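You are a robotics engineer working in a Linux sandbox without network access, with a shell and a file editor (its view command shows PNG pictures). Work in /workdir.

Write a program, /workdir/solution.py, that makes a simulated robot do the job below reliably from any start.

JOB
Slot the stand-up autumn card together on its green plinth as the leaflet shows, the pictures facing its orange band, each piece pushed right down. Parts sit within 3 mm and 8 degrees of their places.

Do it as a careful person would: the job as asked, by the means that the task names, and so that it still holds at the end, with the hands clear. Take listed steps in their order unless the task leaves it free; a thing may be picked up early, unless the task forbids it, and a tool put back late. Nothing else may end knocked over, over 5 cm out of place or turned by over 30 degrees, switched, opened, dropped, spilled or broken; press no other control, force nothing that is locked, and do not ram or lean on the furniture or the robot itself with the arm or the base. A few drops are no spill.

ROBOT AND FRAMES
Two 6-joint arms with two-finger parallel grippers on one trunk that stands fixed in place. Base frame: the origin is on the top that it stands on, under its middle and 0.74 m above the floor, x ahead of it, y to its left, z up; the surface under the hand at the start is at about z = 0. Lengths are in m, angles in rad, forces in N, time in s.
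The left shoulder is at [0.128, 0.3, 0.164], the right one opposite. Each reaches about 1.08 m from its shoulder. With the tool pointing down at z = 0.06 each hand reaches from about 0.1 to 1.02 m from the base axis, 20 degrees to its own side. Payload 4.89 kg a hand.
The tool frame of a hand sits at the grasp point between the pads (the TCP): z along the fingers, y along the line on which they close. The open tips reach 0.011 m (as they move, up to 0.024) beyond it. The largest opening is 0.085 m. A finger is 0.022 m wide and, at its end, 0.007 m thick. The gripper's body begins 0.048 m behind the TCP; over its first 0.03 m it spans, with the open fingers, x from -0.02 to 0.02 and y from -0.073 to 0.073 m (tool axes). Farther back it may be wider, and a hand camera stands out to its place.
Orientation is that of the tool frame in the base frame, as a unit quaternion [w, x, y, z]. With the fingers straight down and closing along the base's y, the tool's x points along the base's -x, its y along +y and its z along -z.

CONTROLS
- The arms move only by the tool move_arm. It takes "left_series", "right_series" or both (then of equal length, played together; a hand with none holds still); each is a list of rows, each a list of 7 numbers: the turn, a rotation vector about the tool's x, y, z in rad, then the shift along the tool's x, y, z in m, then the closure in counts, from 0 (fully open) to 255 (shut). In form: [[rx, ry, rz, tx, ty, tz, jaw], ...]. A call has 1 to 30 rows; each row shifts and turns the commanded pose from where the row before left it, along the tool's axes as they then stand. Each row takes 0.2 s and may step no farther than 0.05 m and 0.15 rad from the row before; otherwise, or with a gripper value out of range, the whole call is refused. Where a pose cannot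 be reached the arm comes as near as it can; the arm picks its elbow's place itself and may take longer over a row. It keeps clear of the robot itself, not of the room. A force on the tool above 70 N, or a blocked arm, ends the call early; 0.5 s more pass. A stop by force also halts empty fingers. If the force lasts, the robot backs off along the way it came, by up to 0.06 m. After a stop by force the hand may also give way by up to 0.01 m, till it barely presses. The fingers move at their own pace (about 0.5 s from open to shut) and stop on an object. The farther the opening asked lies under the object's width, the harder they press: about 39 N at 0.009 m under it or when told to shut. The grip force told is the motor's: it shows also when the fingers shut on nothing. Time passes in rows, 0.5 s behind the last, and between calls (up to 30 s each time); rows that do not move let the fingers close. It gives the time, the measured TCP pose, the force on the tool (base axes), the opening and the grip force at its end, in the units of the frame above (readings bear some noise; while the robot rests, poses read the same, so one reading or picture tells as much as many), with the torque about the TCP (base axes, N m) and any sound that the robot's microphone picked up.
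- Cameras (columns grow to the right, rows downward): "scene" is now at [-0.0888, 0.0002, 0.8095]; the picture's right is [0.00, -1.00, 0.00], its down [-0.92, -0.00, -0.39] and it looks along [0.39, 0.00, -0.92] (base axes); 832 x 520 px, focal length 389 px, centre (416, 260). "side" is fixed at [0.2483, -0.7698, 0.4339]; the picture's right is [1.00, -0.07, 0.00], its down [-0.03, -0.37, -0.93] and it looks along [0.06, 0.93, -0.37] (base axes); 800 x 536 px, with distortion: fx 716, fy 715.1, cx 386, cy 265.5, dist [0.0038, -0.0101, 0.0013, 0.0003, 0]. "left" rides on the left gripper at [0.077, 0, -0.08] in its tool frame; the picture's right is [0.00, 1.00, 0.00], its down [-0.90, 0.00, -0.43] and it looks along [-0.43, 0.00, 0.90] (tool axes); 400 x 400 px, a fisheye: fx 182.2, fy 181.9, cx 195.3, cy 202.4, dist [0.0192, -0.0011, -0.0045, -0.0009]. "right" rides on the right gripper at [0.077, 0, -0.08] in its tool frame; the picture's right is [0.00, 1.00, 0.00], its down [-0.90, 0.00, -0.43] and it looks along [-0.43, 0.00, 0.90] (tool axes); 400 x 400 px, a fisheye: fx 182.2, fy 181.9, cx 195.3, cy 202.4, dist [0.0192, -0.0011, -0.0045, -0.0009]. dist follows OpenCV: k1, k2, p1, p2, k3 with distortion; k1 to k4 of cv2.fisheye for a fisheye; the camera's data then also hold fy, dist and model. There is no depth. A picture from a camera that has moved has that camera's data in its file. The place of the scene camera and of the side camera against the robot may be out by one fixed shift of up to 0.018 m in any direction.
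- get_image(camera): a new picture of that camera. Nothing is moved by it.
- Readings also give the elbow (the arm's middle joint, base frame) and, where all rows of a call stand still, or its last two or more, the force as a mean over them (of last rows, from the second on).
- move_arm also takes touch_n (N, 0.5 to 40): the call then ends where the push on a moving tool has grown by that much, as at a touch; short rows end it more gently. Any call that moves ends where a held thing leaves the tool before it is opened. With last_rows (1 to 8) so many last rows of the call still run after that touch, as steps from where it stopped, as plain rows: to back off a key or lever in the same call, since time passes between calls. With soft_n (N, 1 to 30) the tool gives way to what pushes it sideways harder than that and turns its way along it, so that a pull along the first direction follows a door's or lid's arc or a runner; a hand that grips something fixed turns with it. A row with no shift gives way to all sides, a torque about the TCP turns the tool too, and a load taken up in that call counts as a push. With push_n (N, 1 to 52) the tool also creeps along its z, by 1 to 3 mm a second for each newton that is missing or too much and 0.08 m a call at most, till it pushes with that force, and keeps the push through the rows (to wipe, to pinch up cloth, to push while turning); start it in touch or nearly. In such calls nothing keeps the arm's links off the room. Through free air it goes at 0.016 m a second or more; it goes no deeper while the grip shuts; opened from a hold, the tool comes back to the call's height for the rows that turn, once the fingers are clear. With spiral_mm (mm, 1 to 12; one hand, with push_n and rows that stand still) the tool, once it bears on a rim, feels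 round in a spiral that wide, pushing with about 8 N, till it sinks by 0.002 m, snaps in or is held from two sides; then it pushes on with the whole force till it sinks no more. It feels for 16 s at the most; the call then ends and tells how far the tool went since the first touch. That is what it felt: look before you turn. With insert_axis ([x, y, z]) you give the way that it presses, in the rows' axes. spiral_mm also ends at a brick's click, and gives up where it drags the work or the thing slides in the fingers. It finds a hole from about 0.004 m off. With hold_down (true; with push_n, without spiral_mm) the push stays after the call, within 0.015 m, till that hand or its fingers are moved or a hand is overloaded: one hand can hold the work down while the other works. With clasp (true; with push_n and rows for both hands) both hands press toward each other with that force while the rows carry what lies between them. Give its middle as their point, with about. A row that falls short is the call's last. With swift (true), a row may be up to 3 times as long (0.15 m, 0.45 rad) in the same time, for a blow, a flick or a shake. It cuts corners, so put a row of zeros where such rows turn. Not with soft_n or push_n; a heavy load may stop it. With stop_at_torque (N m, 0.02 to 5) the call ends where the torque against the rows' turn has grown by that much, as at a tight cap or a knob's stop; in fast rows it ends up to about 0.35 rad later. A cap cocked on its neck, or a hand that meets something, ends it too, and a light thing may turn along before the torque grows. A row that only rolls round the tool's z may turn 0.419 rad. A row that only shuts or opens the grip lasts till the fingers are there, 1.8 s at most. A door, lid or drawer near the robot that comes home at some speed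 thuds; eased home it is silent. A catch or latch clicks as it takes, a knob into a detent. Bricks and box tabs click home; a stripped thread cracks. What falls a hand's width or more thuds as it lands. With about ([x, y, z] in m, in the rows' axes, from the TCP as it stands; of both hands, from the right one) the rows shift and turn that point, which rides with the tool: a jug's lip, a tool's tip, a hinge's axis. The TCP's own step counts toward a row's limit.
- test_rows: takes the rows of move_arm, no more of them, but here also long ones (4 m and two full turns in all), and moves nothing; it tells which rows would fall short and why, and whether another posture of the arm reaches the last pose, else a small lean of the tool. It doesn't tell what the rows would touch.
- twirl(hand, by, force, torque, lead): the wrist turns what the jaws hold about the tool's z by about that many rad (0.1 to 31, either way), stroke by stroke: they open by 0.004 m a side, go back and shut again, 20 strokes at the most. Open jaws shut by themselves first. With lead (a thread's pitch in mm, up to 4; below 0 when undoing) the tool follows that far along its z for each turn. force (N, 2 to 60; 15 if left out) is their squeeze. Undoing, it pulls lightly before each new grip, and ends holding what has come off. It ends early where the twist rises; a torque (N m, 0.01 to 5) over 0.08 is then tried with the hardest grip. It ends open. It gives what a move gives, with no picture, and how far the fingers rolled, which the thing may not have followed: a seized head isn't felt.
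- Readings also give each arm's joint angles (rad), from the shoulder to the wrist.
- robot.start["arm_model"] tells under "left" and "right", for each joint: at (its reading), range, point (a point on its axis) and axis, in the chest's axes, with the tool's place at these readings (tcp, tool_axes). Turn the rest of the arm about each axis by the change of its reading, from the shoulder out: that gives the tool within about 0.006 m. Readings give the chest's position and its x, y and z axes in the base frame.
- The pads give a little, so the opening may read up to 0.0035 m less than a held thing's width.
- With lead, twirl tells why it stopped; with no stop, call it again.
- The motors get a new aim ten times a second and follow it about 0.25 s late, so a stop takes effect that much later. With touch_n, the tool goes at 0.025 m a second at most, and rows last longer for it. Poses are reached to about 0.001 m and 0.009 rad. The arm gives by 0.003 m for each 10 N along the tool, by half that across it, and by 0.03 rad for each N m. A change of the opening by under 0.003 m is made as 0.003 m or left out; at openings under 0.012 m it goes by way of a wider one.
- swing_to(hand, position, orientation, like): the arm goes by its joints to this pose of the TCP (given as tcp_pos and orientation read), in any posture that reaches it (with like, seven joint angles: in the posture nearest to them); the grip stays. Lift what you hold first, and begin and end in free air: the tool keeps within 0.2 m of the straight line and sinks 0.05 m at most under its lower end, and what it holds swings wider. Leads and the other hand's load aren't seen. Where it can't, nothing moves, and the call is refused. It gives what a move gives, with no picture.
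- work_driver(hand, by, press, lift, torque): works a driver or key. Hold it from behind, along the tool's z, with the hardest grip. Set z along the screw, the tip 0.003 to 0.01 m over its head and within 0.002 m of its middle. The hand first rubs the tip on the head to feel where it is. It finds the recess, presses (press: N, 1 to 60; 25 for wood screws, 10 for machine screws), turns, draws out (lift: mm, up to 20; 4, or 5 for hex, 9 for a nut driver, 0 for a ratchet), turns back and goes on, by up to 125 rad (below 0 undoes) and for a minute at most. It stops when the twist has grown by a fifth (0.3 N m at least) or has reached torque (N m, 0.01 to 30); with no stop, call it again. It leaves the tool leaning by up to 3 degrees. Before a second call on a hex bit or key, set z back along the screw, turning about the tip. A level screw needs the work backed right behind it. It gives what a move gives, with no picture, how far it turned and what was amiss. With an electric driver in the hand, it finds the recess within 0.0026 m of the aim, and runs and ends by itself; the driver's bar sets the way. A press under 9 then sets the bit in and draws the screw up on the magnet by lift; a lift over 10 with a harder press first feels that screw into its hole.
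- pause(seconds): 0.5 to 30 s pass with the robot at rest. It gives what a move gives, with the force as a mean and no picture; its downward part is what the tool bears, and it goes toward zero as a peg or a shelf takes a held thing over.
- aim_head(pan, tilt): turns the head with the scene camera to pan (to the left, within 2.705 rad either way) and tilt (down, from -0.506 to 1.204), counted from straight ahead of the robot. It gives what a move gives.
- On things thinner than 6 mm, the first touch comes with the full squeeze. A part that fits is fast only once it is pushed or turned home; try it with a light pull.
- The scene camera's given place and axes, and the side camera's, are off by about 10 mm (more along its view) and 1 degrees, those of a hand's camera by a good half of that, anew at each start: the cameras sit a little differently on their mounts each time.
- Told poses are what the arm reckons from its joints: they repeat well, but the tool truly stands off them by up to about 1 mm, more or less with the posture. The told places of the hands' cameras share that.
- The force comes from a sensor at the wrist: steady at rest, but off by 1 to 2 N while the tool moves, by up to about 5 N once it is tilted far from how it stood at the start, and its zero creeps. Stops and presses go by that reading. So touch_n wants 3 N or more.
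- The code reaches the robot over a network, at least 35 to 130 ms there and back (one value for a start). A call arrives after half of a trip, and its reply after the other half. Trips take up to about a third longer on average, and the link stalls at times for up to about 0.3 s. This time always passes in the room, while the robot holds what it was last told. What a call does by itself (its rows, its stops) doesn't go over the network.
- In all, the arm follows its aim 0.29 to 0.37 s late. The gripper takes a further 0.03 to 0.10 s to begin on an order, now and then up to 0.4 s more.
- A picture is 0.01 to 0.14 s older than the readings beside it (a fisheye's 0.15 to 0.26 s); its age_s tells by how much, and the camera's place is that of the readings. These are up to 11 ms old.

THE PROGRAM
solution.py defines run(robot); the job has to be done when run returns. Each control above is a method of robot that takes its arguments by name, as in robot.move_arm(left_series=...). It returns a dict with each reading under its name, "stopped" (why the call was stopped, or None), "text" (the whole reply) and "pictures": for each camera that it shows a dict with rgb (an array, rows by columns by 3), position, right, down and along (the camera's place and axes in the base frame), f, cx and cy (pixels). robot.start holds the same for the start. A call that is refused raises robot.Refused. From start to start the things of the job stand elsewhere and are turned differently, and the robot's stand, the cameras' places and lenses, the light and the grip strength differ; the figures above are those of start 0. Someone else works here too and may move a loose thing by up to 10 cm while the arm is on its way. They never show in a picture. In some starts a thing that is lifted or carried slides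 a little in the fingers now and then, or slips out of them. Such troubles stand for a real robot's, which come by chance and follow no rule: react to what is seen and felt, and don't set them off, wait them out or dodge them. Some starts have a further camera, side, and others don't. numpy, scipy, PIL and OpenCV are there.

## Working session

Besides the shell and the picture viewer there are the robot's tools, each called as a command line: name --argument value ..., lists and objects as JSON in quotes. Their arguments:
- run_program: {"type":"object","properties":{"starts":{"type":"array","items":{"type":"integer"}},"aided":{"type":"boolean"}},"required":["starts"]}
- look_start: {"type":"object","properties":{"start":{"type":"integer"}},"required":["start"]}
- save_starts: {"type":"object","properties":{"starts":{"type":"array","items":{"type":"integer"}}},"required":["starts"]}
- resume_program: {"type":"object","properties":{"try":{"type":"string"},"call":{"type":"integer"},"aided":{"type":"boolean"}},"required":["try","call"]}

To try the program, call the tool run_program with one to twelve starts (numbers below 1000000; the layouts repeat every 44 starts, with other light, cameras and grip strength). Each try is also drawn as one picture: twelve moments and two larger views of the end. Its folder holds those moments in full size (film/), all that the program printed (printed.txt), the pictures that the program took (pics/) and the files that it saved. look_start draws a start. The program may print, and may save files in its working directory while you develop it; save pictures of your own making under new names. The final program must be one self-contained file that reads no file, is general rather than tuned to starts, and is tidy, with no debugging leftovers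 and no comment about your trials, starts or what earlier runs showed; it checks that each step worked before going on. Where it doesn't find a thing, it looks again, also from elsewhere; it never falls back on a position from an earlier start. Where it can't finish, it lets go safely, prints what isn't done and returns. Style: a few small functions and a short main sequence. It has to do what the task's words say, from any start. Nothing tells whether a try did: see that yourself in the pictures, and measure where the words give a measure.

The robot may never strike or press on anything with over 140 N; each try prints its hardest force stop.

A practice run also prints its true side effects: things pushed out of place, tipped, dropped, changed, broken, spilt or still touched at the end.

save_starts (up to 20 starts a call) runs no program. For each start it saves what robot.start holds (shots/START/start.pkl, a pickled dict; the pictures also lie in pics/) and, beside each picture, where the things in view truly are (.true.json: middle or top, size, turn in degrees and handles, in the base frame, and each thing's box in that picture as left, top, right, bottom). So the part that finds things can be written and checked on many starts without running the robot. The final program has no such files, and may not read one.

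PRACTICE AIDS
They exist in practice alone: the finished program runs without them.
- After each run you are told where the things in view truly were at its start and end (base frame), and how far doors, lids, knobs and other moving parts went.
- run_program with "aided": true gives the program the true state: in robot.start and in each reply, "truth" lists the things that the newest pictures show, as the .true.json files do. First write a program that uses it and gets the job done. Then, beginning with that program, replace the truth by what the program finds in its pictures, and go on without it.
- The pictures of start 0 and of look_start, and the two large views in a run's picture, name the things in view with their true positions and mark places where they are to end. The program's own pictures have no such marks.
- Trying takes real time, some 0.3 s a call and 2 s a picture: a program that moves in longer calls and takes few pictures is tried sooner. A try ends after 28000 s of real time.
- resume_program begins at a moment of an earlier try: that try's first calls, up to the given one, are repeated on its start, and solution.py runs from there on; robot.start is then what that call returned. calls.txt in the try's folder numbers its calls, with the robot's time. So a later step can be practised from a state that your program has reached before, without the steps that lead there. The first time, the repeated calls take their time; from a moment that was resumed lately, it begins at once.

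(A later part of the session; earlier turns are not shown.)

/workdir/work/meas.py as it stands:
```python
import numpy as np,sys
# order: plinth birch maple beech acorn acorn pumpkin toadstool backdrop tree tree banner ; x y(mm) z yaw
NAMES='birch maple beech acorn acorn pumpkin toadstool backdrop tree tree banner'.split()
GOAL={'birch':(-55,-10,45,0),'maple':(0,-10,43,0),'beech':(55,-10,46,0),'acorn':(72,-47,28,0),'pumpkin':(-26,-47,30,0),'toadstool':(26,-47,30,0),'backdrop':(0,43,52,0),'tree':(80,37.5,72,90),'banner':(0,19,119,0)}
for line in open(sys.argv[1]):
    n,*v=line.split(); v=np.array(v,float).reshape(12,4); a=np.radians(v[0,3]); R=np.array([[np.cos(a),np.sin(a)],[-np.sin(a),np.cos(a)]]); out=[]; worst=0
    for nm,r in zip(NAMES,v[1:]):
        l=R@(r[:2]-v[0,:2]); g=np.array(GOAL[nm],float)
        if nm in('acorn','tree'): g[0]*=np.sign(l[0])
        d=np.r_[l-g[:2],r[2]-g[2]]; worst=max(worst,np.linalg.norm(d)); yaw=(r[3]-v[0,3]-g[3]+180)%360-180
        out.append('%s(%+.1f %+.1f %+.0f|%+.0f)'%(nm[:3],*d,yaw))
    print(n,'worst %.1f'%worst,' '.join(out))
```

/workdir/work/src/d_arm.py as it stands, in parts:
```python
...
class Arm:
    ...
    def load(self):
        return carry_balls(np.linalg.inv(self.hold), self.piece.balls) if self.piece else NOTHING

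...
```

run_program --starts '[330,331,332,333,334,335,336,337,338,339]'

```text
start 330: the program ran to its end; ended at 889 s after 543 calls; force stops 0; side effects: none; picture: runs/042_start330/film.png
truly, at the start (base frame, m): green slotted plinth middle [0.262, -0.092, 0.007], turned 156.0 degrees; yellow birch leaf cut-out middle [0.439, -0.269, 0.046], turned -91.0 degrees; red maple leaf cut-out middle [0.256, 0.157, 0.044], turned -94.0 degrees; green beech leaf cut-out middle [0.438, -0.345, 0.047], turned -91.0 degrees; acorn cut-out middle [0.299, -0.266, 0.029], turned -91.0 degrees; acorn cut-out middle [0.368, -0.343, 0.029], turned -91.0 degrees; pumpkin cut-out middle [0.263, 0.247, 0.031], turned -94.0 degrees; toadstool cut-out middle [0.369, -0.268, 0.031], turned -91.0 degrees; woodgrain backdrop middle [0.439, 0.189, 0.053], turned -94.0 degrees; tree panel middle [0.385, 0.249, 0.063], turned -94.0 degrees; tree panel middle [0.378, 0.149, 0.063], turned -94.0 degrees; greeting banner middle [0.32, 0.198, 0.02], turned -94.0 degrees; leaflet middle [0.591, -0.094, 0.133], turned -92.0 degrees; large slotted holder middle [0.349, 0.196, 0.008], turned -94.0 degrees; small slotted holder middle [0.368, -0.303, 0.008], turned -91.0 degrees; blue birch mask middle [0.446, -0.468, 0.016], turned -65.0 degrees
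truly, at the end (base frame, m): green slotted plinth middle [0.261, -0.091, 0.007], turned 156.0 degrees; yellow birch leaf cut-out middle [0.316, -0.104, 0.045], turned 156.0 degrees; red maple leaf cut-out middle [0.266, -0.082, 0.043], turned 157.0 degrees; green beech leaf cut-out middle [0.215, -0.059, 0.046], turned 157.0 degrees; acorn cut-out middle [0.346, -0.077, 0.028], turned 156.0 degrees; acorn cut-out middle [0.214, -0.019, 0.028], turned 156.0 degrees; pumpkin cut-out middle [0.304, -0.059, 0.03], turned 156.0 degrees; toadstool cut-out middle [0.256, -0.037, 0.03], turned 156.0 degrees; woodgrain backdrop middle [0.244, -0.13, 0.052], turned 156.0 degrees; tree panel middle [0.32, -0.157, 0.072], turned -113.0 degrees; tree panel middle [0.174, -0.093, 0.072], turned -113.0 degrees; greeting banner middle [0.254, -0.108, 0.119], turned 156.0 degrees; small slotted holder middle [0.369, -0.303, 0.008], turned -91.0 degrees; blue large acorn mask middle [0.388, -0.488, 0.016], turned -105.0 degrees; blue birch mask middle [0.446, -0.468, 0.016], turned -65.0 degrees; large slotted holder middle [0.35, 0.196, 0.008], turned -94.0 degrees
the left arm stopped in row 2 (left hand): the held thing left the tool; the commanded pose is now the measured one
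The card stands on its plinth.

start 331: the program ran to its end; ended at 910 s after 551 calls; force stops 0; side effects: none; picture: runs/042_start331/film.png
truly, at the start (base frame, m): green slotted plinth middle [0.342, -0.075, 0.007], turned -107.0 degrees; yellow birch leaf cut-out middle [0.325, -0.275, 0.046], turned -89.0 degrees; red maple leaf cut-out middle [0.125, 0.157, 0.044], turned -89.0 degrees; green beech leaf cut-out middle [0.326, -0.351, 0.047], turned -89.0 degrees; acorn cut-out middle [0.185, -0.277, 0.029], turned -89.0 degrees; acorn cut-out middle [0.256, -0.352, 0.029], turned -89.0 degrees; pumpkin cut-out middle [0.123, 0.247, 0.031], turned -89.0 degrees; toadstool cut-out middle [0.255, -0.276, 0.031], turned -89.0 degrees; woodgrain backdrop middle [0.304, 0.205, 0.053], turned -89.0 degrees; tree panel middle [0.245, 0.259, 0.063], turned -89.0 degrees; tree panel middle [0.247, 0.159, 0.063], turned -89.0 degrees; greeting banner middle [0.184, 0.203, 0.02], turned -89.0 degrees; leaflet middle [0.588, -0.074, 0.133], turned -92.0 degrees; blue birch mask middle [0.446, -0.468, 0.016], turned -65.0 degrees; small slotted holder middle [0.255, -0.312, 0.008], turned -89.0 degrees; large slotted holder middle [0.214, 0.203, 0.008], turned -89.0 degrees
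truly, at the end (base frame, m): green slotted plinth middle [0.343, -0.074, 0.007], turned -107.0 degrees; yellow birch leaf cut-out middle [0.35, -0.018, 0.045], turned -107.0 degrees; red maple leaf cut-out middle [0.334, -0.071, 0.043], turned -107.0 degrees; green beech leaf cut-out middle [0.318, -0.123, 0.046], turned -107.0 degrees; acorn cut-out middle [0.32, 0.009, 0.028], turned -107.0 degrees; acorn cut-out middle [0.278, -0.129, 0.028], turned -107.0 degrees; pumpkin cut-out middle [0.306, -0.036, 0.03], turned -107.0 degrees; toadstool cut-out middle [0.291, -0.085, 0.03], turned -107.0 degrees; woodgrain backdrop middle [0.384, -0.087, 0.052], turned -107.0 degrees; tree panel middle [0.356, -0.162, 0.072], turned -18.0 degrees; tree panel middle [0.403, -0.009, 0.072], turned -17.0 degrees; greeting banner middle [0.362, -0.08, 0.119], turned -107.0 degrees; blue large acorn mask middle [0.388, -0.488, 0.016], turned -105.0 degrees; blue birch mask middle [0.446, -0.468, 0.016], turned -65.0 degrees; small slotted holder middle [0.255, -0.312, 0.008], turned -89.0 degrees; blue beech mask middle [0.44, -0.516, 0.016], turned -80.0 degrees
the left arm stopped in row 2 (left hand): the held thing left the tool; the commanded pose is now the measured one
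The card stands on its plinth.

start 332: the program ran to its end; ended at 616 s after 389 calls; force stops 0; side effects: none; picture: runs/042_start332/film.png
truly, at the start (base frame, m): green slotted plinth middle [0.255, -0.044, 0.007], turned 42.0 degrees; yellow birch leaf cut-out middle [0.417, -0.258, 0.046], turned -97.0 degrees; red maple leaf cut-out middle [0.203, 0.185, 0.044], turned -74.0 degrees; green beech leaf cut-out middle [0.408, -0.334, 0.047], turned -97.0 degrees; acorn cut-out middle [0.278, -0.242, 0.029], turned -97.0 degrees; acorn cut-out middle [0.339, -0.326, 0.029], turned -97.0 degrees; pumpkin cut-out middle [0.177, 0.272, 0.031], turned -74.0 degrees; toadstool cut-out middle [0.347, -0.25, 0.031], turned -97.0 degrees; woodgrain backdrop middle [0.363, 0.279, 0.053], turned -74.0 degrees; tree panel middle [0.292, 0.316, 0.063], turned -74.0 degrees; tree panel middle [0.32, 0.22, 0.063], turned -74.0 degrees; greeting banner middle [0.248, 0.245, 0.02], turned -74.0 degrees; leaflet middle [0.595, -0.056, 0.133], turned -87.0 degrees; large slotted holder middle [0.276, 0.254, 0.008], turned -74.0 degrees; small slotted holder middle [0.343, -0.286, 0.008], turned -97.0 degrees; blue birch mask middle [0.446, -0.418, 0.016], turned -65.0 degrees
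truly, at the end (base frame, m): green slotted plinth middle [0.255, -0.043, 0.007], turned 42.0 degrees; yellow birch leaf cut-out middle [0.22, -0.085, 0.045], turned 42.0 degrees; red maple leaf cut-out middle [0.262, -0.05, 0.043], turned 42.0 degrees; green beech leaf cut-out middle [0.303, -0.013, 0.046], turned 42.0 degrees; acorn cut-out middle [0.341, -0.03, 0.028], turned 42.0 degrees; acorn cut-out middle [0.233, -0.126, 0.028], turned 42.0 degrees; pumpkin cut-out middle [0.268, -0.095, 0.03], turned 42.0 degrees; toadstool cut-out middle [0.306, -0.06, 0.03], turned 42.0 degrees; woodgrain backdrop middle [0.227, -0.011, 0.052], turned 42.0 degrees; tree panel middle [0.29, 0.039, 0.072], turned 132.0 degrees; tree panel middle [0.171, -0.068, 0.072], turned 133.0 degrees; greeting banner middle [0.243, -0.028, 0.119], turned 42.0 degrees; blue large acorn mask middle [0.388, -0.438, 0.016], turned -105.0 degrees; blue birch mask middle [0.446, -0.418, 0.016], turned -65.0 degrees; small slotted holder middle [0.342, -0.286, 0.008], turned -97.0 degrees; blue beech mask middle [0.44, -0.466, 0.016], turned -80.0 degrees
The card stands on its plinth.

start 333: the program ran to its end; ended at 1046 s after 655 calls; force stops 0; side effects: none; picture: runs/042_start333/film.png
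truly, at the start (base frame, m): green slotted plinth middle [0.21, -0.007, 0.007], turned -176.0 degrees; yellow birch leaf cut-out middle [0.345, -0.202, 0.046], turned -92.0 degrees; red maple leaf cut-out middle [0.219, 0.175, 0.044], turned -70.0 degrees; green beech leaf cut-out middle [0.343, -0.278, 0.047], turned -92.0 degrees; acorn cut-out middle [0.205, -0.198, 0.029], turned -92.0 degrees; acorn cut-out middle [0.273, -0.276, 0.029], turned -92.0 degrees; pumpkin cut-out middle [0.189, 0.259, 0.031], turned -70.0 degrees; toadstool cut-out middle [0.275, -0.2, 0.031], turned -92.0 degrees; woodgrain backdrop middle [0.373, 0.278, 0.053], turned -70.0 degrees; tree panel middle [0.3, 0.311, 0.063], turned -70.0 degrees; tree panel middle [0.334, 0.216, 0.063], turned -70.0 degrees; greeting banner middle [0.261, 0.237, 0.02], turned -70.0 degrees; leaflet middle [0.544, -0.132, 0.133], turned -92.0 degrees; large slotted holder middle [0.289, 0.248, 0.008], turned -70.0 degrees; small slotted holder middle [0.274, -0.236, 0.008], turned -92.0 degrees; blue birch mask middle [0.446, -0.418, 0.016], turned -65.0 degrees
truly, at the end (base frame, m): green slotted plinth middle [0.209, -0.007, 0.007], turned -176.0 degrees; yellow birch leaf cut-out middle [0.264, 0.007, 0.045], turned -176.0 degrees; red maple leaf cut-out middle [0.209, 0.003, 0.043], turned -176.0 degrees; green beech leaf cut-out middle [0.155, -0.004, 0.046], turned -176.0 degrees; acorn cut-out middle [0.278, 0.045, 0.028], turned -176.0 degrees; acorn cut-out middle [0.134, 0.034, 0.028], turned -176.0 degrees; pumpkin cut-out middle [0.231, 0.041, 0.03], turned -176.0 degrees; toadstool cut-out middle [0.179, 0.037, 0.03], turned -176.0 degrees; woodgrain backdrop middle [0.212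, -0.05, 0.052], turned -176.0 degrees; tree panel middle [0.292, -0.039, 0.072], turned -86.0 degrees; tree panel middle [0.132, -0.05, 0.072], turned -86.0 degrees; greeting banner middle [0.21, -0.026, 0.119], turned -176.0 degrees; blue large acorn mask middle [0.388, -0.438, 0.016], turned -105.0 degrees; blue birch mask middle [0.446, -0.418, 0.016], turned -65.0 degrees; blue beech mask middle [0.44, -0.466, 0.016], turned -80.0 degrees; blue small acorn mask middle [0.386, -0.498, 0.016], turned -80.0 degrees
the left arm stopped in row 3 (left hand): the held thing left the tool; the commanded pose is now the measured one
the right arm stopped in row 16 (right hand): the held thing left the tool; the commanded pose is now the measured one
The card stands on its plinth.

start 334: the program ran to its end; ended at 675 s after 417 calls; force stops 0; side effects: none; picture: runs/042_start334/film.png
truly, at the start (base frame, m): green slotted plinth middle [0.187, -0.051, 0.007], turned -62.0 degrees; yellow birch leaf cut-out middle [0.325, -0.241, 0.046], turned -86.0 degrees; red maple leaf cut-out middle [0.143, 0.174, 0.044], turned -92.0 degrees; green beech leaf cut-out middle [0.331, -0.317, 0.047], turned -86.0 degrees; acorn cut-out middle [0.186, -0.251, 0.029], turned -86.0 degrees; acorn cut-out middle [0.261, -0.322, 0.029], turned -86.0 degrees; pumpkin cut-out middle [0.146, 0.264, 0.031], turned -92.0 degrees; toadstool cut-out middle [0.256, -0.246, 0.031], turned -86.0 degrees; woodgrain backdrop middle [0.324, 0.214, 0.053], turned -92.0 degrees; tree panel middle [0.268, 0.271, 0.063], turned -92.0 degrees; tree panel middle [0.265, 0.171, 0.063], turned -92.0 degrees; greeting banner middle [0.204, 0.217, 0.02], turned -92.0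 degrees; leaflet middle [0.511, -0.101, 0.133], turned -100.0 degrees; small slotted holder middle [0.258, -0.282, 0.008], turned -86.0 degrees; blue birch mask middle [0.396, -0.418, 0.016], turned -65.0 degrees; blue large acorn mask middle [0.338, -0.438, 0.016], turned -105.0 degrees
truly, at the end (base frame, m): green slotted plinth middle [0.225, -0.051, 0.007], turned -61.0 degrees; yellow birch leaf cut-out middle [0.19, -0.007, 0.045], turned -62.0 degrees; red maple leaf cut-out middle [0.216, -0.056, 0.043], turned -62.0 degrees; green beech leaf cut-out middle [0.242, -0.103, 0.046], turned -62.0 degrees; acorn cut-out middle [0.218, -0.136, 0.028], turned -62.0 degrees; acorn cut-out middle [0.149, -0.01, 0.028], turned -62.0 degrees; pumpkin cut-out middle [0.171, -0.05, 0.03], turned -61.0 degrees; toadstool cut-out middle [0.196, -0.096, 0.03], turned -62.0 degrees; woodgrain backdrop middle [0.263, -0.031, 0.052], turned -62.0 degrees; tree panel middle [0.22, 0.037, 0.072], turned 30.0 degrees; tree panel middle [0.296, -0.104, 0.072], turned 30.0 degrees; greeting banner middle [0.242, -0.043, 0.119], turned -62.0 degrees; blue birch mask middle [0.396, -0.418, 0.016], turned -65.0 degrees; blue large acorn mask middle [0.338, -0.438, 0.016], turned -105.0 degrees; blue beech mask middle [0.39, -0.466, 0.016], turned -80.0 degrees; black mask tile middle [0.37, -0.47, 0.004], turned -90.0 degrees
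The card stands on its plinth.

start 335: the program ran to its end; ended at 712 s after 414 calls; force stops 0; side effects: none; picture: runs/042_start335/film.png
truly, at the start (base frame, m): green slotted plinth middle [0.15, -0.088, 0.007], turned 91.0 degrees; yellow birch leaf cut-out middle [0.32, -0.278, 0.046], turned -92.0 degrees; red maple leaf cut-out middle [0.179, 0.22, 0.044], turned -126.0 degrees; green beech leaf cut-out middle [0.317, -0.354, 0.047], turned -92.0 degrees; acorn cut-out middle [0.18, -0.273, 0.029], turned -92.0 degrees; acorn cut-out middle [0.247, -0.351, 0.029], turned -92.0 degrees; pumpkin cut-out middle [0.233, 0.292, 0.031], turned -126.0 degrees; toadstool cut-out middle [0.25, -0.275, 0.031], turned -92.0 degrees; woodgrain backdrop middle [0.351, 0.149, 0.053], turned -126.0 degrees; tree panel middle [0.337, 0.228, 0.063], turned -126.0 degrees; tree panel middle [0.278, 0.148, 0.063], turned -126.0 degrees; greeting banner middle [0.254, 0.22, 0.02], turned -126.0 degrees; leaflet middle [0.596, -0.103, 0.133], turned -88.0 degrees; blue birch mask middle [0.446, -0.468, 0.016], turned -65.0 degrees
truly, at the end (base frame, m): green slotted plinth middle [0.152, -0.086, 0.007], turned 92.0 degrees; yellow birch leaf cut-out middle [0.164, -0.14, 0.045], turned 91.0 degrees; red maple leaf cut-out middle [0.162, -0.085, 0.043], turned 92.0 degrees; green beech leaf cut-out middle [0.161, -0.03, 0.046], turned 91.0 degrees; acorn cut-out middle [0.201, -0.156, 0.028], turned 92.0 degrees; acorn cut-out middle [0.197, -0.012, 0.028], turned 91.0 degrees; pumpkin cut-out middle [0.2, -0.11, 0.03], turned 92.0 degrees; toadstool cut-out middle [0.199, -0.058, 0.03], turned 92.0 degrees; woodgrain backdrop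 middle [0.11, -0.088, 0.052], turned 92.0 degrees; tree panel middle [0.113, -0.008, 0.072], turned -178.0 degrees; tree panel middle [0.118, -0.168, 0.072], turned -178.0 degrees; greeting banner middle [0.134, -0.086, 0.119], turned 92.0 degrees; blue large acorn mask middle [0.388, -0.488, 0.016], turned -105.0 degrees; blue birch mask middle [0.446, -0.468, 0.016], turned -65.0 degrees; small slotted holder middle [0.249, -0.311, 0.008], turned -92.0 degrees; blue beech mask middle [0.44, -0.516, 0.016], turned -80.0 degrees
The card stands on its plinth.

start 336: the program ran to its end; ended at 639 s after 391 calls; force stops 0; side effects: none; picture: runs/042_start336/film.png
truly, at the start (base frame, m): green slotted plinth middle [0.327, -0.044, 0.007], turned 135.0 degrees; yellow birch leaf cut-out middle [0.434, -0.232, 0.046], turned -84.0 degrees; red maple leaf cut-out middle [0.275, 0.173, 0.044], turned -60.0 degrees; green beech leaf cut-out middle [0.442, -0.308, 0.047], turned -84.0 degrees; acorn cut-out middle [0.294, -0.248, 0.029], turned -84.0 degrees; acorn cut-out middle [0.373, -0.316, 0.029], turned -84.0 degrees; pumpkin cut-out middle [0.23, 0.251, 0.031], turned -60.0 degrees; toadstool cut-out middle [0.364, -0.24, 0.031], turned -84.0 degrees; woodgrain backdrop middle [0.409, 0.301, 0.053], turned -60.0 degrees; tree panel middle [0.331, 0.321, 0.063], turned -60.0 degrees; tree panel middle [0.381, 0.234, 0.063], turned -60.0 degrees; greeting banner middle [0.305, 0.242, 0.02], turned -60.0 degrees; leaflet middle [0.61, -0.02, 0.133], turned -89.0 degrees; small slotted holder middle [0.368, -0.276, 0.008], turned -84.0 degrees; blue birch mask middle [0.446, -0.418, 0.016], turned -65.0 degrees; blue large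 acorn mask middle [0.388, -0.438, 0.016], turned -105.0 degrees
truly, at the end (base frame, m): green slotted plinth middle [0.326, -0.044, 0.007], turned 135.0 degrees; yellow birch leaf cut-out middle [0.373, -0.076, 0.045], turned 135.0 degrees; red maple leaf cut-out middle [0.334, -0.037, 0.043], turned 135.0 degrees; green beech leaf cut-out middle [0.295, 0.002, 0.046], turned 135.0 degrees; acorn cut-out middle [0.41, -0.061, 0.028], turned 135.0 degrees; acorn cut-out middle [0.309, 0.04, 0.028], turned 135.0 degrees; pumpkin cut-out middle [0.378, -0.029, 0.03], turned 135.0 degrees; toadstool cut-out middle [0.341, 0.008, 0.03], turned 135.0 degrees; woodgrain backdrop middle [0.296, -0.075, 0.052], turned 135.0 degrees; tree panel middle [0.356, -0.127, 0.072], turned -135.0 degrees; tree panel middle [0.243, -0.015, 0.072], turned -135.0 degrees; greeting banner middle [0.313, -0.058, 0.119], turned 135.0 degrees; blue large acorn mask middle [0.388, -0.438, 0.016], turned -105.0 degrees; blue birch mask middle [0.446, -0.418, 0.016], turned -65.0 degrees; small slotted holder middle [0.366, -0.276, 0.008], turned -83.0 degrees; large slotted holder middle [0.33, 0.256, 0.008], turned -61.0 degrees
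The card stands on its plinth.

start 337: the program ran to its end; ended at 656 s after 411 calls; force stops 0; side effects: none; picture: runs/042_start337/film.png
truly, at the start (base frame, m): green slotted plinth middle [0.337, -0.058, 0.007], turned -169.0 degrees; yellow birch leaf cut-out middle [0.361, -0.244, 0.046], turned -88.0 degrees; red maple leaf cut-out middle [0.102, 0.19, 0.044], turned -92.0 degrees; green beech leaf cut-out middle [0.363, -0.32, 0.047], turned -88.0 degrees; acorn cut-out middle [0.221, -0.249, 0.029], turned -88.0 degrees; acorn cut-out middle [0.293, -0.322, 0.029], turned -88.0 degrees; pumpkin cut-out middle [0.105, 0.28, 0.031], turned -92.0 degrees; toadstool cut-out middle [0.291, -0.247, 0.031], turned -88.0 degrees; woodgrain backdrop middle [0.283, 0.229, 0.053], turned -92.0 degrees; tree panel middle [0.227, 0.286, 0.063], turned -92.0 degrees; tree panel middle [0.224, 0.186, 0.063], turned -92.0 degrees; greeting banner middle [0.163, 0.233, 0.02], turned -92.0 degrees; leaflet middle [0.587, -0.038, 0.133], turned -89.0 degrees; blue birch mask middle [0.446, -0.418, 0.016], turned -65.0 degrees; blue beech mask middle [0.44, -0.466, 0.016], turned -80.0 degrees; small slotted holder middle [0.292, -0.282, 0.008], turned -88.0 degrees
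truly, at the end (base frame, m): green slotted plinth middle [0.337, -0.058, 0.007], turned -169.0 degrees; yellow birch leaf cut-out middle [0.389, -0.038, 0.045], turned -169.0 degrees; red maple leaf cut-out middle [0.336, -0.048, 0.043], turned -169.0 degrees; green beech leaf cut-out middle [0.282, -0.058, 0.046], turned -169.0 degrees; acorn cut-out middle [0.258, -0.025, 0.028], turned -170.0 degrees; acorn cut-out middle [0.399, 0.001, 0.028], turned -169.0 degrees; pumpkin cut-out middle [0.355, -0.007, 0.03], turned -169.0 degrees; toadstool cut-out middle [0.303, -0.017, 0.03], turned -169.0 degrees; woodgrain backdrop middle [0.345, -0.1, 0.052], turned -169.0 degrees; tree panel middle [0.265, -0.109, 0.072], turned -79.0 degrees; tree panel middle [0.422, -0.08, 0.072], turned -77.0 degrees; greeting banner middle [0.34, -0.077, 0.119], turned -169.0 degrees; blue large acorn mask middle [0.388, -0.438, 0.016], turned -105.0 degrees; blue birch mask middle [0.446, -0.418, 0.016], turned -65.0 degrees; small slotted holder middle [0.292, -0.282, 0.008], turned -88.0 degrees; blue beech mask middle [0.44, -0.466, 0.016], turned -80.0 degrees
The card stands on its plinth.

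start 338: the program ran to its end; ended at 632 s after 385 calls; force stops 0; side effects: none; picture: runs/042_start338/film.png
truly, at the start (base frame, m): green slotted plinth middle [0.283, 0.076, 0.007], turned 149.0 degrees; yellow birch leaf cut-out middle [0.271, -0.131, 0.046], turned -75.0 degrees; red maple leaf cut-out middle [0.241, 0.28, 0.044], turned -68.0 degrees; green beech leaf cut-out middle [0.29, -0.204, 0.047], turned -75.0 degrees; acorn cut-out middle [0.135, -0.167, 0.029], turned -75.0 degrees; acorn cut-out middle [0.222, -0.222, 0.029], turned -75.0 degrees; pumpkin cut-out middle [0.207, 0.364, 0.031], turned -68.0 degrees; toadstool cut-out middle [0.203, -0.149, 0.031], turned -75.0 degrees; woodgrain backdrop middle [0.391, 0.39, 0.053], turned -68.0 degrees; tree panel middle [0.316, 0.419, 0.063], turned -68.0 degrees; tree panel middle [0.354, 0.327, 0.063], turned -68.0 degrees; greeting banner middle [0.28, 0.345, 0.02], turned -68.0 degrees; leaflet middle [0.604, -0.019, 0.133], turned -90.0 degrees; large slotted holder middle [0.308, 0.356, 0.008], turned -68.0 degrees; folded yellow t-shirt middle [0.307, 0.785, 0.031], turned -89.0 degrees; folded yellow t-shirt middle [0.31, 0.789, 0.01], turned -91.0 degrees
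truly, at the end (base frame, m): green slotted plinth middle [0.283, 0.076, 0.007], turned 150.0 degrees; yellow birch leaf cut-out middle [0.336, 0.057, 0.045], turned 149.0 degrees; red maple leaf cut-out middle [0.288, 0.085, 0.043], turned 150.0 degrees; green beech leaf cut-out middle [0.241, 0.112, 0.046], turned 149.0 degrees; acorn cut-out middle [0.244, 0.153, 0.028], turned 149.0 degrees; acorn cut-out middle [0.368, 0.08, 0.028], turned 150.0 degrees; pumpkin cut-out middle [0.329, 0.103, 0.03], turned 150.0 degrees; toadstool cut-out middle [0.284, 0.13, 0.03], turned 149.0 degrees; woodgrain backdrop middle [0.261, 0.039, 0.052], turned 150.0 degrees; tree panel middle [0.195, 0.084, 0.072], turned -120.0 degrees; tree panel middle [0.333, 0.003, 0.072], turned -120.0 degrees; greeting banner middle [0.273, 0.06, 0.119], turned 150.0 degrees; blue large acorn mask middle [0.388, -0.338, 0.016], turned -105.0 degrees; blue small acorn mask middle [0.386, -0.398, 0.016], turned -80.0 degrees; blue beech mask middle [0.44, -0.366, 0.016], turned -80.0 degrees; blue birch mask middle [0.446, -0.318, 0.016], turned -65.0 degrees
The card stands on its plinth.

start 339: the program ran to its end; ended at 4817 s after 2255 calls; force stops 0; side effects: none; picture: runs/042_start339/film.png
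truly, at the start (base frame, m): green slotted plinth middle [0.338, -0.05, 0.007], turned -128.0 degrees; yellow birch leaf cut-out middle [0.318, -0.239, 0.046], turned -83.0 degrees; red maple leaf cut-out middle [0.196, 0.182, 0.044], turned -94.0 degrees; green beech leaf cut-out middle [0.328, -0.314, 0.047], turned -83.0 degrees; acorn cut-out middle [0.179, -0.257, 0.029], turned -83.0 degrees; acorn cut-out middle [0.258, -0.323, 0.029], turned -83.0 degrees; pumpkin cut-out middle [0.202, 0.272, 0.031], turned -94.0 degrees; toadstool cut-out middle [0.249, -0.248, 0.031], turned -83.0 degrees; woodgrain backdrop middle [0.379, 0.214, 0.053], turned -94.0 degrees; tree panel middle [0.325, 0.274, 0.063], turned -94.0 degrees; tree panel middle [0.318, 0.174, 0.063], turned -94.0 degrees; greeting banner middle [0.259, 0.223, 0.02], turned -94.0 degrees; leaflet middle [0.597, -0.01, 0.133], turned -91.0 degrees; blue birch mask middle [0.446, -0.418, 0.016], turned -65.0 degrees; small slotted holder middle [0.253, -0.284, 0.008], turned -83.0 degrees; blue large acorn mask middle [0.388, -0.438, 0.016], turned -105.0 degrees
truly, at the end (base frame, m): green slotted plinth middle [0.338, -0.049, 0.007], turned -129.0 degrees; yellow birch leaf cut-out middle [0.365, 0.001, 0.045], turned -129.0 degrees; red maple leaf cut-out middle [0.33, -0.043, 0.043], turned -128.0 degrees; green beech leaf cut-out middle [0.296, -0.086, 0.046], turned -128.0 degrees; acorn cut-out middle [0.346, 0.037, 0.028], turned -128.0 degrees; acorn cut-out middle [0.257, -0.075, 0.028], turned -128.0 degrees; pumpkin cut-out middle [0.318, 0.001, 0.03], turned -128.0 degrees; toadstool cut-out middle [0.285, -0.04, 0.03], turned -129.0 degrees; woodgrain backdrop middle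 [0.456, 0.181, 0.002], turned -91.0 degrees; tree panel middle [0.325, 0.273, 0.063], turned -94.0 degrees; tree panel middle [0.316, 0.174, 0.063], turned -94.0 degrees; greeting banner middle [0.259, 0.223, 0.02], turned -94.0 degrees; blue large acorn mask middle [0.388, -0.438, 0.016], turned -105.0 degrees; blue birch mask middle [0.446, -0.418, 0.016], turned -65.0 degrees; blue beech mask middle [0.44, -0.466, 0.016], turned -80.0 degrees; blue small acorn mask middle [0.386, -0.498, 0.016], turned -80.0 degrees
the left arm stopped in row 4 (left hand): the held thing left the tool; the commanded pose is now the measured one
the backdrop was not found
the backdrop was not found
the backdrop was not found
the backdrop was not found
the backdrop was not found
the backdrop was not found
the backdrop was not found
the right arm stopped in row 3 (right hand): the held thing left the tool; the commanded pose is now the measured one
the job has taken too long
Not fitted: backdrop, tree, tree, banner.
```

```bash
cd /workdir/work; cat > e042.txt <<'EOF'
330 261 -91 7 156 316 -104 45 156 266 -82 43 157 215 -59 46 157 346 -77 28 156 214 -19 28 156 304 -59 30 156 256 -37 30 156 244 -130 52 156 320 -157 72 -113 174 -93 72 -113 254 -108 119 156
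331 343 -74 7 -107 350 -18 45 -107 334 -71 43 -107 318 -123 46 -107 320 9 28 -107 278 -129 28 -107 306 -36 30 -107 291 -85 30 -107 384 -87 52 -107 356 -162 72 -18 403 -9 72 -17 362 -80 119 -107
332 255 -43 7 42 220 -85 45 42 262 -50 43 42 303 -13 46 42 341 -30 28 42 233 -126 28 42 268 -95 30 42 306 -60 30 42 227 -11 52 42 290 39 72 132 171 -68 72 133 243 -28 119 42
333 209 -7 7 -176 264 7 45 -176 209 3 43 -176 155 -4 46 -176 278 45 28 -176 134 34 28 -176 231 41 30 -176 179 37 30 -176 212 -50 52 -176 292 -39 72 -86 132 -50 72 -86 210 -26 119 -176
334 225 -51 7 -61 190 -7 45 -62 216 -56 43 -62 242 -103 46 -62 218 -136 28 -62 149 -10 28 -62 171 -50 30 -61 196 -96 30 -62 263 -31 52 -62 220 37 72 30 296 -104 72 30 242 -43 119 -62
335 152 -86 7 92 164 -140 45 91 162 -85 43 92 161 -30 46 91 201 -156 28 92 197 -12 28 91 200 -110 30 92 199 -58 30 92 110 -88 52 92 113 -8 72 -178 118 -168 72 -178 134 -86 119 92
336 326 -44 7 135 373 -76 45 135 334 -37 43 135 295 2 46 135 410 -61 28 135 309 40 28 135 378 -29 30 135 341 8 30 135 296 -75 52 135 356 -127 72 -135 243 -15 72 -135 313 -58 119 135
337 337 -58 7 -169 389 -38 45 -169 336 -48 43 -169 282 -58 46 -169 258 -25 28 -170 399 1 28 -169 355 -7 30 -169 303 -17 30 -169 345 -100 52 -169 265 -109 72 -79 422 -80 72 -77 340 -77 119 -169
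338 283 76 7 150 336 57 45 149 288 85 43 150 241 112 46 149 244 153 28 149 368 80 28 150 329 103 30 150 284 130 30 149 261 39 52 150 195 84 72 -120 333 3 72 -120 273 60 119 150
EOF
python meas.py e042.txt; ls ../runs/042_start339; wc -l ../runs/042_start339/calls.txt; ls ../runs/042_start339/pics | wc -l
```

```text
330 worst 1.4 bir(-0.5 -0.5 +0|+0) map(-0.9 -0.3 +0|+1) bee(+0.0 -0.5 +0|+1) aco(+0.0 -0.4 +0|+0) aco(+0.2 +0.3 +0|+0) pum(-0.3 +0.3 +0|+0) toa(+0.5 -0.3 +0|+0) bac(-0.3 -0.5 +0|+0) tre(-0.7 -1.2 +0|+1) tre(-1.3 -0.3 +0|+1) ban(-0.5 -0.6 +0|+0)
331 worst 1.0 bir(-0.6 +0.3 +0|+0) map(-0.2 +0.5 +0|+0) bee(-0.8 +0.4 +0|+0) aco(-0.6 +0.7 +0|+0) aco(-0.4 +0.9 +0|+0) pum(+0.5 +0.5 +0|+0) toa(-0.3 +0.5 +0|+0) bac(+0.4 +0.0 +0|+0) tre(+0.4 +0.7 +0|-1) tre(+0.3 +0.9 +0|+0) ban(+0.2 +0.9 +0|+0)
332 worst 2.4 bir(+0.9 +2.2 +0|+0) map(+0.5 +0.1 +0|+0) bee(+0.7 +0.2 +0|+0) aco(+0.6 -0.9 +0|+0) aco(+0.1 +0.0 +0|+0) pum(+0.9 -0.3 +0|+0) toa(+0.5 +0.2 +0|+0) bac(+0.6 -0.5 +0|+0) tre(+0.9 +0.0 +0|+0) tre(+0.8 +0.1 +0|+1) ban(+1.1 +0.2 +0|+0)
333 worst 3.5 bir(-0.8 -0.1 +0|+0) map(-0.7 +0.0 +0|+0) bee(-1.3 +3.2 +0|+0) aco(-0.5 -0.1 +0|+0) aco(-0.0 +0.9 +0|+0) pum(+0.7 +0.7 +0|+0) toa(+0.9 +1.0 +0|+0) bac(+0.0 +0.1 +0|+0) tre(-0.6 +0.2 +0|+0) tre(-0.2 +0.0 +0|+0) ban(+0.3 +0.0 +0|+0)
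334 worst 1.3 bir(-0.5 +0.7 +0|-1) map(+0.0 -0.3 +0|-1) bee(-1.3 -0.3 +0|-1) aco(-1.1 -0.3 +0|-1) aco(-0.7 +0.4 +0|-1) pum(-1.1 +0.3 +0|+0) toa(-0.7 -0.2 +0|-1) bac(+0.9 -0.1 +0|-1) tre(+0.6 +0.8 +0|+1) tre(+0.8 -1.1 +0|+1) ban(+1.2 -0.3 +0|-1)
335 worst 1.4 bir(+0.6 -0.1 +0|-1) map(+0.7 -0.0 +0|+0) bee(+0.7 -0.9 +0|-1) aco(+0.3 +0.5 +0|+0) aco(+0.4 -0.6 +0|-1) pum(+0.3 -0.1 +0|+0) toa(+0.3 -0.9 +0|+0) bac(-0.5 -1.0 +0|+0) tre(-0.7 -1.2 +0|+0) tre(-0.8 -0.7 +0|+0) ban(+0.6 -1.0 +0|+0)
336 worst 1.1 bir(-0.9 -0.6 +0|+0) map(-0.7 -0.6 +0|+0) bee(-0.6 -0.6 +0|+0) aco(+0.6 -0.4 +0|+0) aco(-0.6 -0.4 +0|+0) pum(-0.2 -0.4 +0|+0) toa(+0.2 -0.4 +0|+0) bac(-0.7 +0.1 +0|+0) tre(+0.1 -0.0 +0|+0) tre(-0.8 +0.7 +0|+0) ban(-0.7 +0.1 +0|+0)
337 worst 1.4 bir(+0.1 +0.3 +0|+0) map(-0.9 -0.0 +0|+0) bee(-1.0 -0.5 +0|+0) aco(-0.7 -0.5 +0|-1) aco(-0.1 +0.9 +0|+0) pum(-1.4 +0.4 +0|+0) toa(-0.4 +0.3 +0|+0) bac(+0.2 -0.2 +0|+0) tre(+0.4 -1.2 +0|+0) tre(+0.8 +0.3 +0|+2) ban(+0.7 +0.2 +0|+0)
338 worst 1.1 bir(-0.4 -0.0 +0|-1) map(+0.2 -0.3 +0|+0) bee(-0.6 -0.2 +0|-1) aco(+0.3 -0.2 +0|-1) aco(+0.4 +1.0 +0|+0) pum(-0.3 +0.6 +0|+0) toa(+0.1 -0.3 +0|-1) bac(+0.6 +0.0 +0|+0) tre(+0.2 -0.4 +0|+0) tre(+0.2 +0.7 +0|+0) ban(+0.7 -0.1 +0|+0)
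calls.txt
film
film.png
pics
printed.txt
solution.py
2255 ../runs/042_start339/calls.txt
940
```

View /workdir/runs/042_start339/film.png

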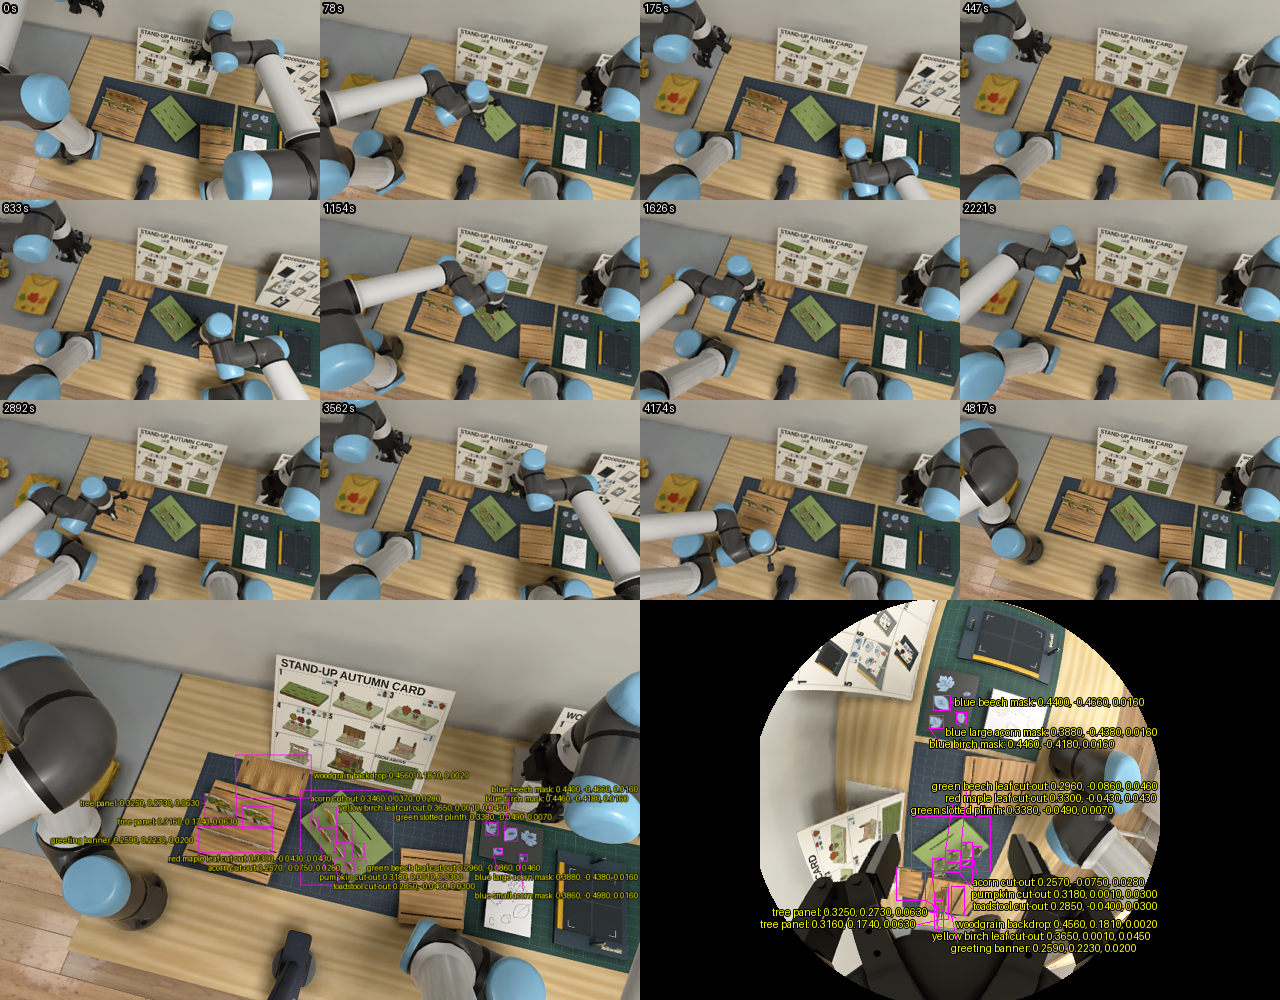

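```bash
cd /workdir/work; cat > t46.py <<'EOF'
import pickle,glob
N='acorn acorn pumpkin toadstool birch maple beech backdrop tree tree banner'.split()
for f in sorted(glob.glob('/workdir/runs/03[467]_*/log.pkl')+glob.glob('/workdir/runs/028_*/log.pkl')):
    L=pickle.load(open(f,'rb')); out=[]
    for k in (4,5,6):
        s=[]
        for l in L:
            if l['pieces'][k][0]==0:
                t=[t['tilt'] for t in l['truth'] or [] if N[k] in t['name'] and 'mask' not in t['name']]
                if t and (not s or s[-1][0]!=t[0]): s.append((t[0],sum(p[0]==0 for p in l['pieces'])))
        if any(a>1 for a,_ in s): out.append(N[k]+' '+' '.join('%d@%d'%x for x in s))
    print(f.split('/')[-2],out)
EOF
timeout 100 python t46.py; tail -c 300 ../runs/042_start339/printed.txt
```

```text
028_start18 ['beech 2@7 3@9']
028_start26 []
028_start29 []
028_start36 ['birch 0@5 4@5 0@5', 'maple 2@6 0@10', 'beech 4@7']
028_start38 ['birch 3@5 4@9', 'maple 4@6', 'beech 4@7']
028_start39 []
028_start40 []
028_start41 ['birch 4@5', 'beech 2@7 0@8']
028_start42 []
028_start43 ['birch 4@5']
034_start132 ['birch 3@5 4@8']
034_start133 ['birch 2@5 0@8 5@8 4@7', 'maple 4@6 0@8 4@8', 'beech 2@7 4@8 0@7']
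034_start134 ['birch 4@5']
034_start135 ['birch 3@5 4@7', 'beech 4@7']
034_start136 ['beech 3@7']
034_start137 ['birch 3@5 4@7', 'maple 4@6']
034_start138 []
034_start139 ['birch 4@5']
034_start140 []
034_start141 ['maple 3@6 4@7', 'beech 4@7']
034_start142 []
034_start143 ['beech 3@7 4@8']
036_start133 []
036_start202 ['beech 2@7 0@8']
037_start181 ['maple 4@6']
037_start187 []
ound
the backdrop was not found
the backdrop was not found
the backdrop was not found
the backdrop was not found
the right arm stopped in row 3 (right hand): the held thing left the tool; the commanded pose is now the measured one
the job has taken too long
Not fitted: backdrop, tree, tree, banner.
```

```bash
cd /workdir; cmp solution.py work/cand_042.py && echo same; wc -l solution.py; ls; ls work | head -100; cat work/meas.py; cat work/e042.txt | head -40
```

```text
same
1823 solution.py
pics
runs
shots
solution.py
start0
work
a.png
aid.py
avg.png
b.png
base.py
build.py
cal1.py
cal2.py
cal6.pkl
cam.py
cand_042.py
cases.pkl
common.py
dd.py
e033.txt
e042.txt
e1.py
e2.py
e3.py
ed.py
exp1.py
exp2.py
exp3.py
exp4.py
exp5.py
exp6.py
exp7.py
exp8.py
fake.py
feas.py
final.py
fit.py
good_033.py
gt016.pkl
kin.py
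lib.py
loose1.py
loose2.py
meas.py
mkset.py
montage.py
off.py
probe.py
reg.py
reg_a.txt
reg_b.txt
rs.py
run1.py
run2.py
scene0.png
scene1.png
scene2.png
scene3.png
side0.png
side1.png
side2.png
side3.png
sil.py
smoke.py
spy.py
src
src_v1
src_v2
src_v3
src_v4
src_v5
src_v6
src_v7
t1.py
t10.py
t11.py
t12.py
t13.py
t14.py
t15.py
t16.py
t17.py
t18.py
t19.py
t2.py
t20.py
t21.py
t22.py
t23.py
t24.py
t25.py
t26.py
t27.py
t28.py
t29.py
t3.py
t30.py
t31.py
t32.py
t33.py
t34.py
t35.py
t36.py
t37.py
t38.py
import numpy as np,sys
# order: plinth birch maple beech acorn acorn pumpkin toadstool backdrop tree tree banner ; x y(mm) z yaw
NAMES='birch maple beech acorn acorn pumpkin toadstool backdrop tree tree banner'.split()
GOAL={'birch':(-55,-10,45,0),'maple':(0,-10,43,0),'beech':(55,-10,46,0),'acorn':(72,-47,28,0),'pumpkin':(-26,-47,30,0),'toadstool':(26,-47,30,0),'backdrop':(0,43,52,0),'tree':(80,37.5,72,90),'banner':(0,19,119,0)}
for line in open(sys.argv[1]):
    n,*v=line.split(); v=np.array(v,float).reshape(12,4); a=np.radians(v[0,3]); R=np.array([[np.cos(a),np.sin(a)],[-np.sin(a),np.cos(a)]]); out=[]; worst=0
    for nm,r in zip(NAMES,v[1:]):
        l=R@(r[:2]-v[0,:2]); g=np.array(GOAL[nm],float)
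        if nm in('acorn','tree'): g[0]*=np.sign(l[0])
        d=np.r_[l-g[:2],r[2]-g[2]]; worst=max(worst,np.linalg.norm(d)); yaw=(r[3]-v[0,3]-g[3]+180)%360-180
        out.append('%s(%+.1f %+.1f %+.0f|%+.0f)'%(nm[:3],*d,yaw))
    print(n,'worst %.1f'%worst,' '.join(out))
330 261 -91 7 156 316 -104 45 156 266 -82 43 157 215 -59 46 157 346 -77 28 156 214 -19 28 156 304 -59 30 156 256 -37 30 156 244 -130 52 156 320 -157 72 -113 174 -93 72 -113 254 -108 119 156
331 343 -74 7 -107 350 -18 45 -107 334 -71 43 -107 318 -123 46 -107 320 9 28 -107 278 -129 28 -107 306 -36 30 -107 291 -85 30 -107 384 -87 52 -107 356 -162 72 -18 403 -9 72 -17 362 -80 119 -107
332 255 -43 7 42 220 -85 45 42 262 -50 43 42 303 -13 46 42 341 -30 28 42 233 -126 28 42 268 -95 30 42 306 -60 30 42 227 -11 52 42 290 39 72 132 171 -68 72 133 243 -28 119 42
333 209 -7 7 -176 264 7 45 -176 209 3 43 -176 155 -4 46 -176 278 45 28 -176 134 34 28 -176 231 41 30 -176 179 37 30 -176 212 -50 52 -176 292 -39 72 -86 132 -50 72 -86 210 -26 119 -176
334 225 -51 7 -61 190 -7 45 -62 216 -56 43 -62 242 -103 46 -62 218 -136 28 -62 149 -10 28 -62 171 -50 30 -61 196 -96 30 -62 263 -31 52 -62 220 37 72 30 296 -104 72 30 242 -43 119 -62
335 152 -86 7 92 164 -140 45 91 162 -85 43 92 161 -30 46 91 201 -156 28 92 197 -12 28 91 200 -110 30 92 199 -58 30 92 110 -88 52 92 113 -8 72 -178 118 -168 72 -178 134 -86 119 92
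336 326 -44 7 135 373 -76 45 135 334 -37 43 135 295 2 46 135 410 -61 28 135 309 40 28 135 378 -29 30 135 341 8 30 135 296 -75 52 135 356 -127 72 -135 243 -15 72 -135 313 -58 119 135
337 337 -58 7 -169 389 -38 45 -169 336 -48 43 -169 282 -58 46 -169 258 -25 28 -170 399 1 28 -169 355 -7 30 -169 303 -17 30 -169 345 -100 52 -169 265 -109 72 -79 422 -80 72 -77 340 -77 119 -169
338 283 76 7 150 336 57 45 149 288 85 43 150 241 112 46 149 244 153 28 149 368 80 28 150 329 103 30 150 284 130 30 149 261 39 52 150 195 84 72 -120 333 3 72 -120 273 60 119 150
```

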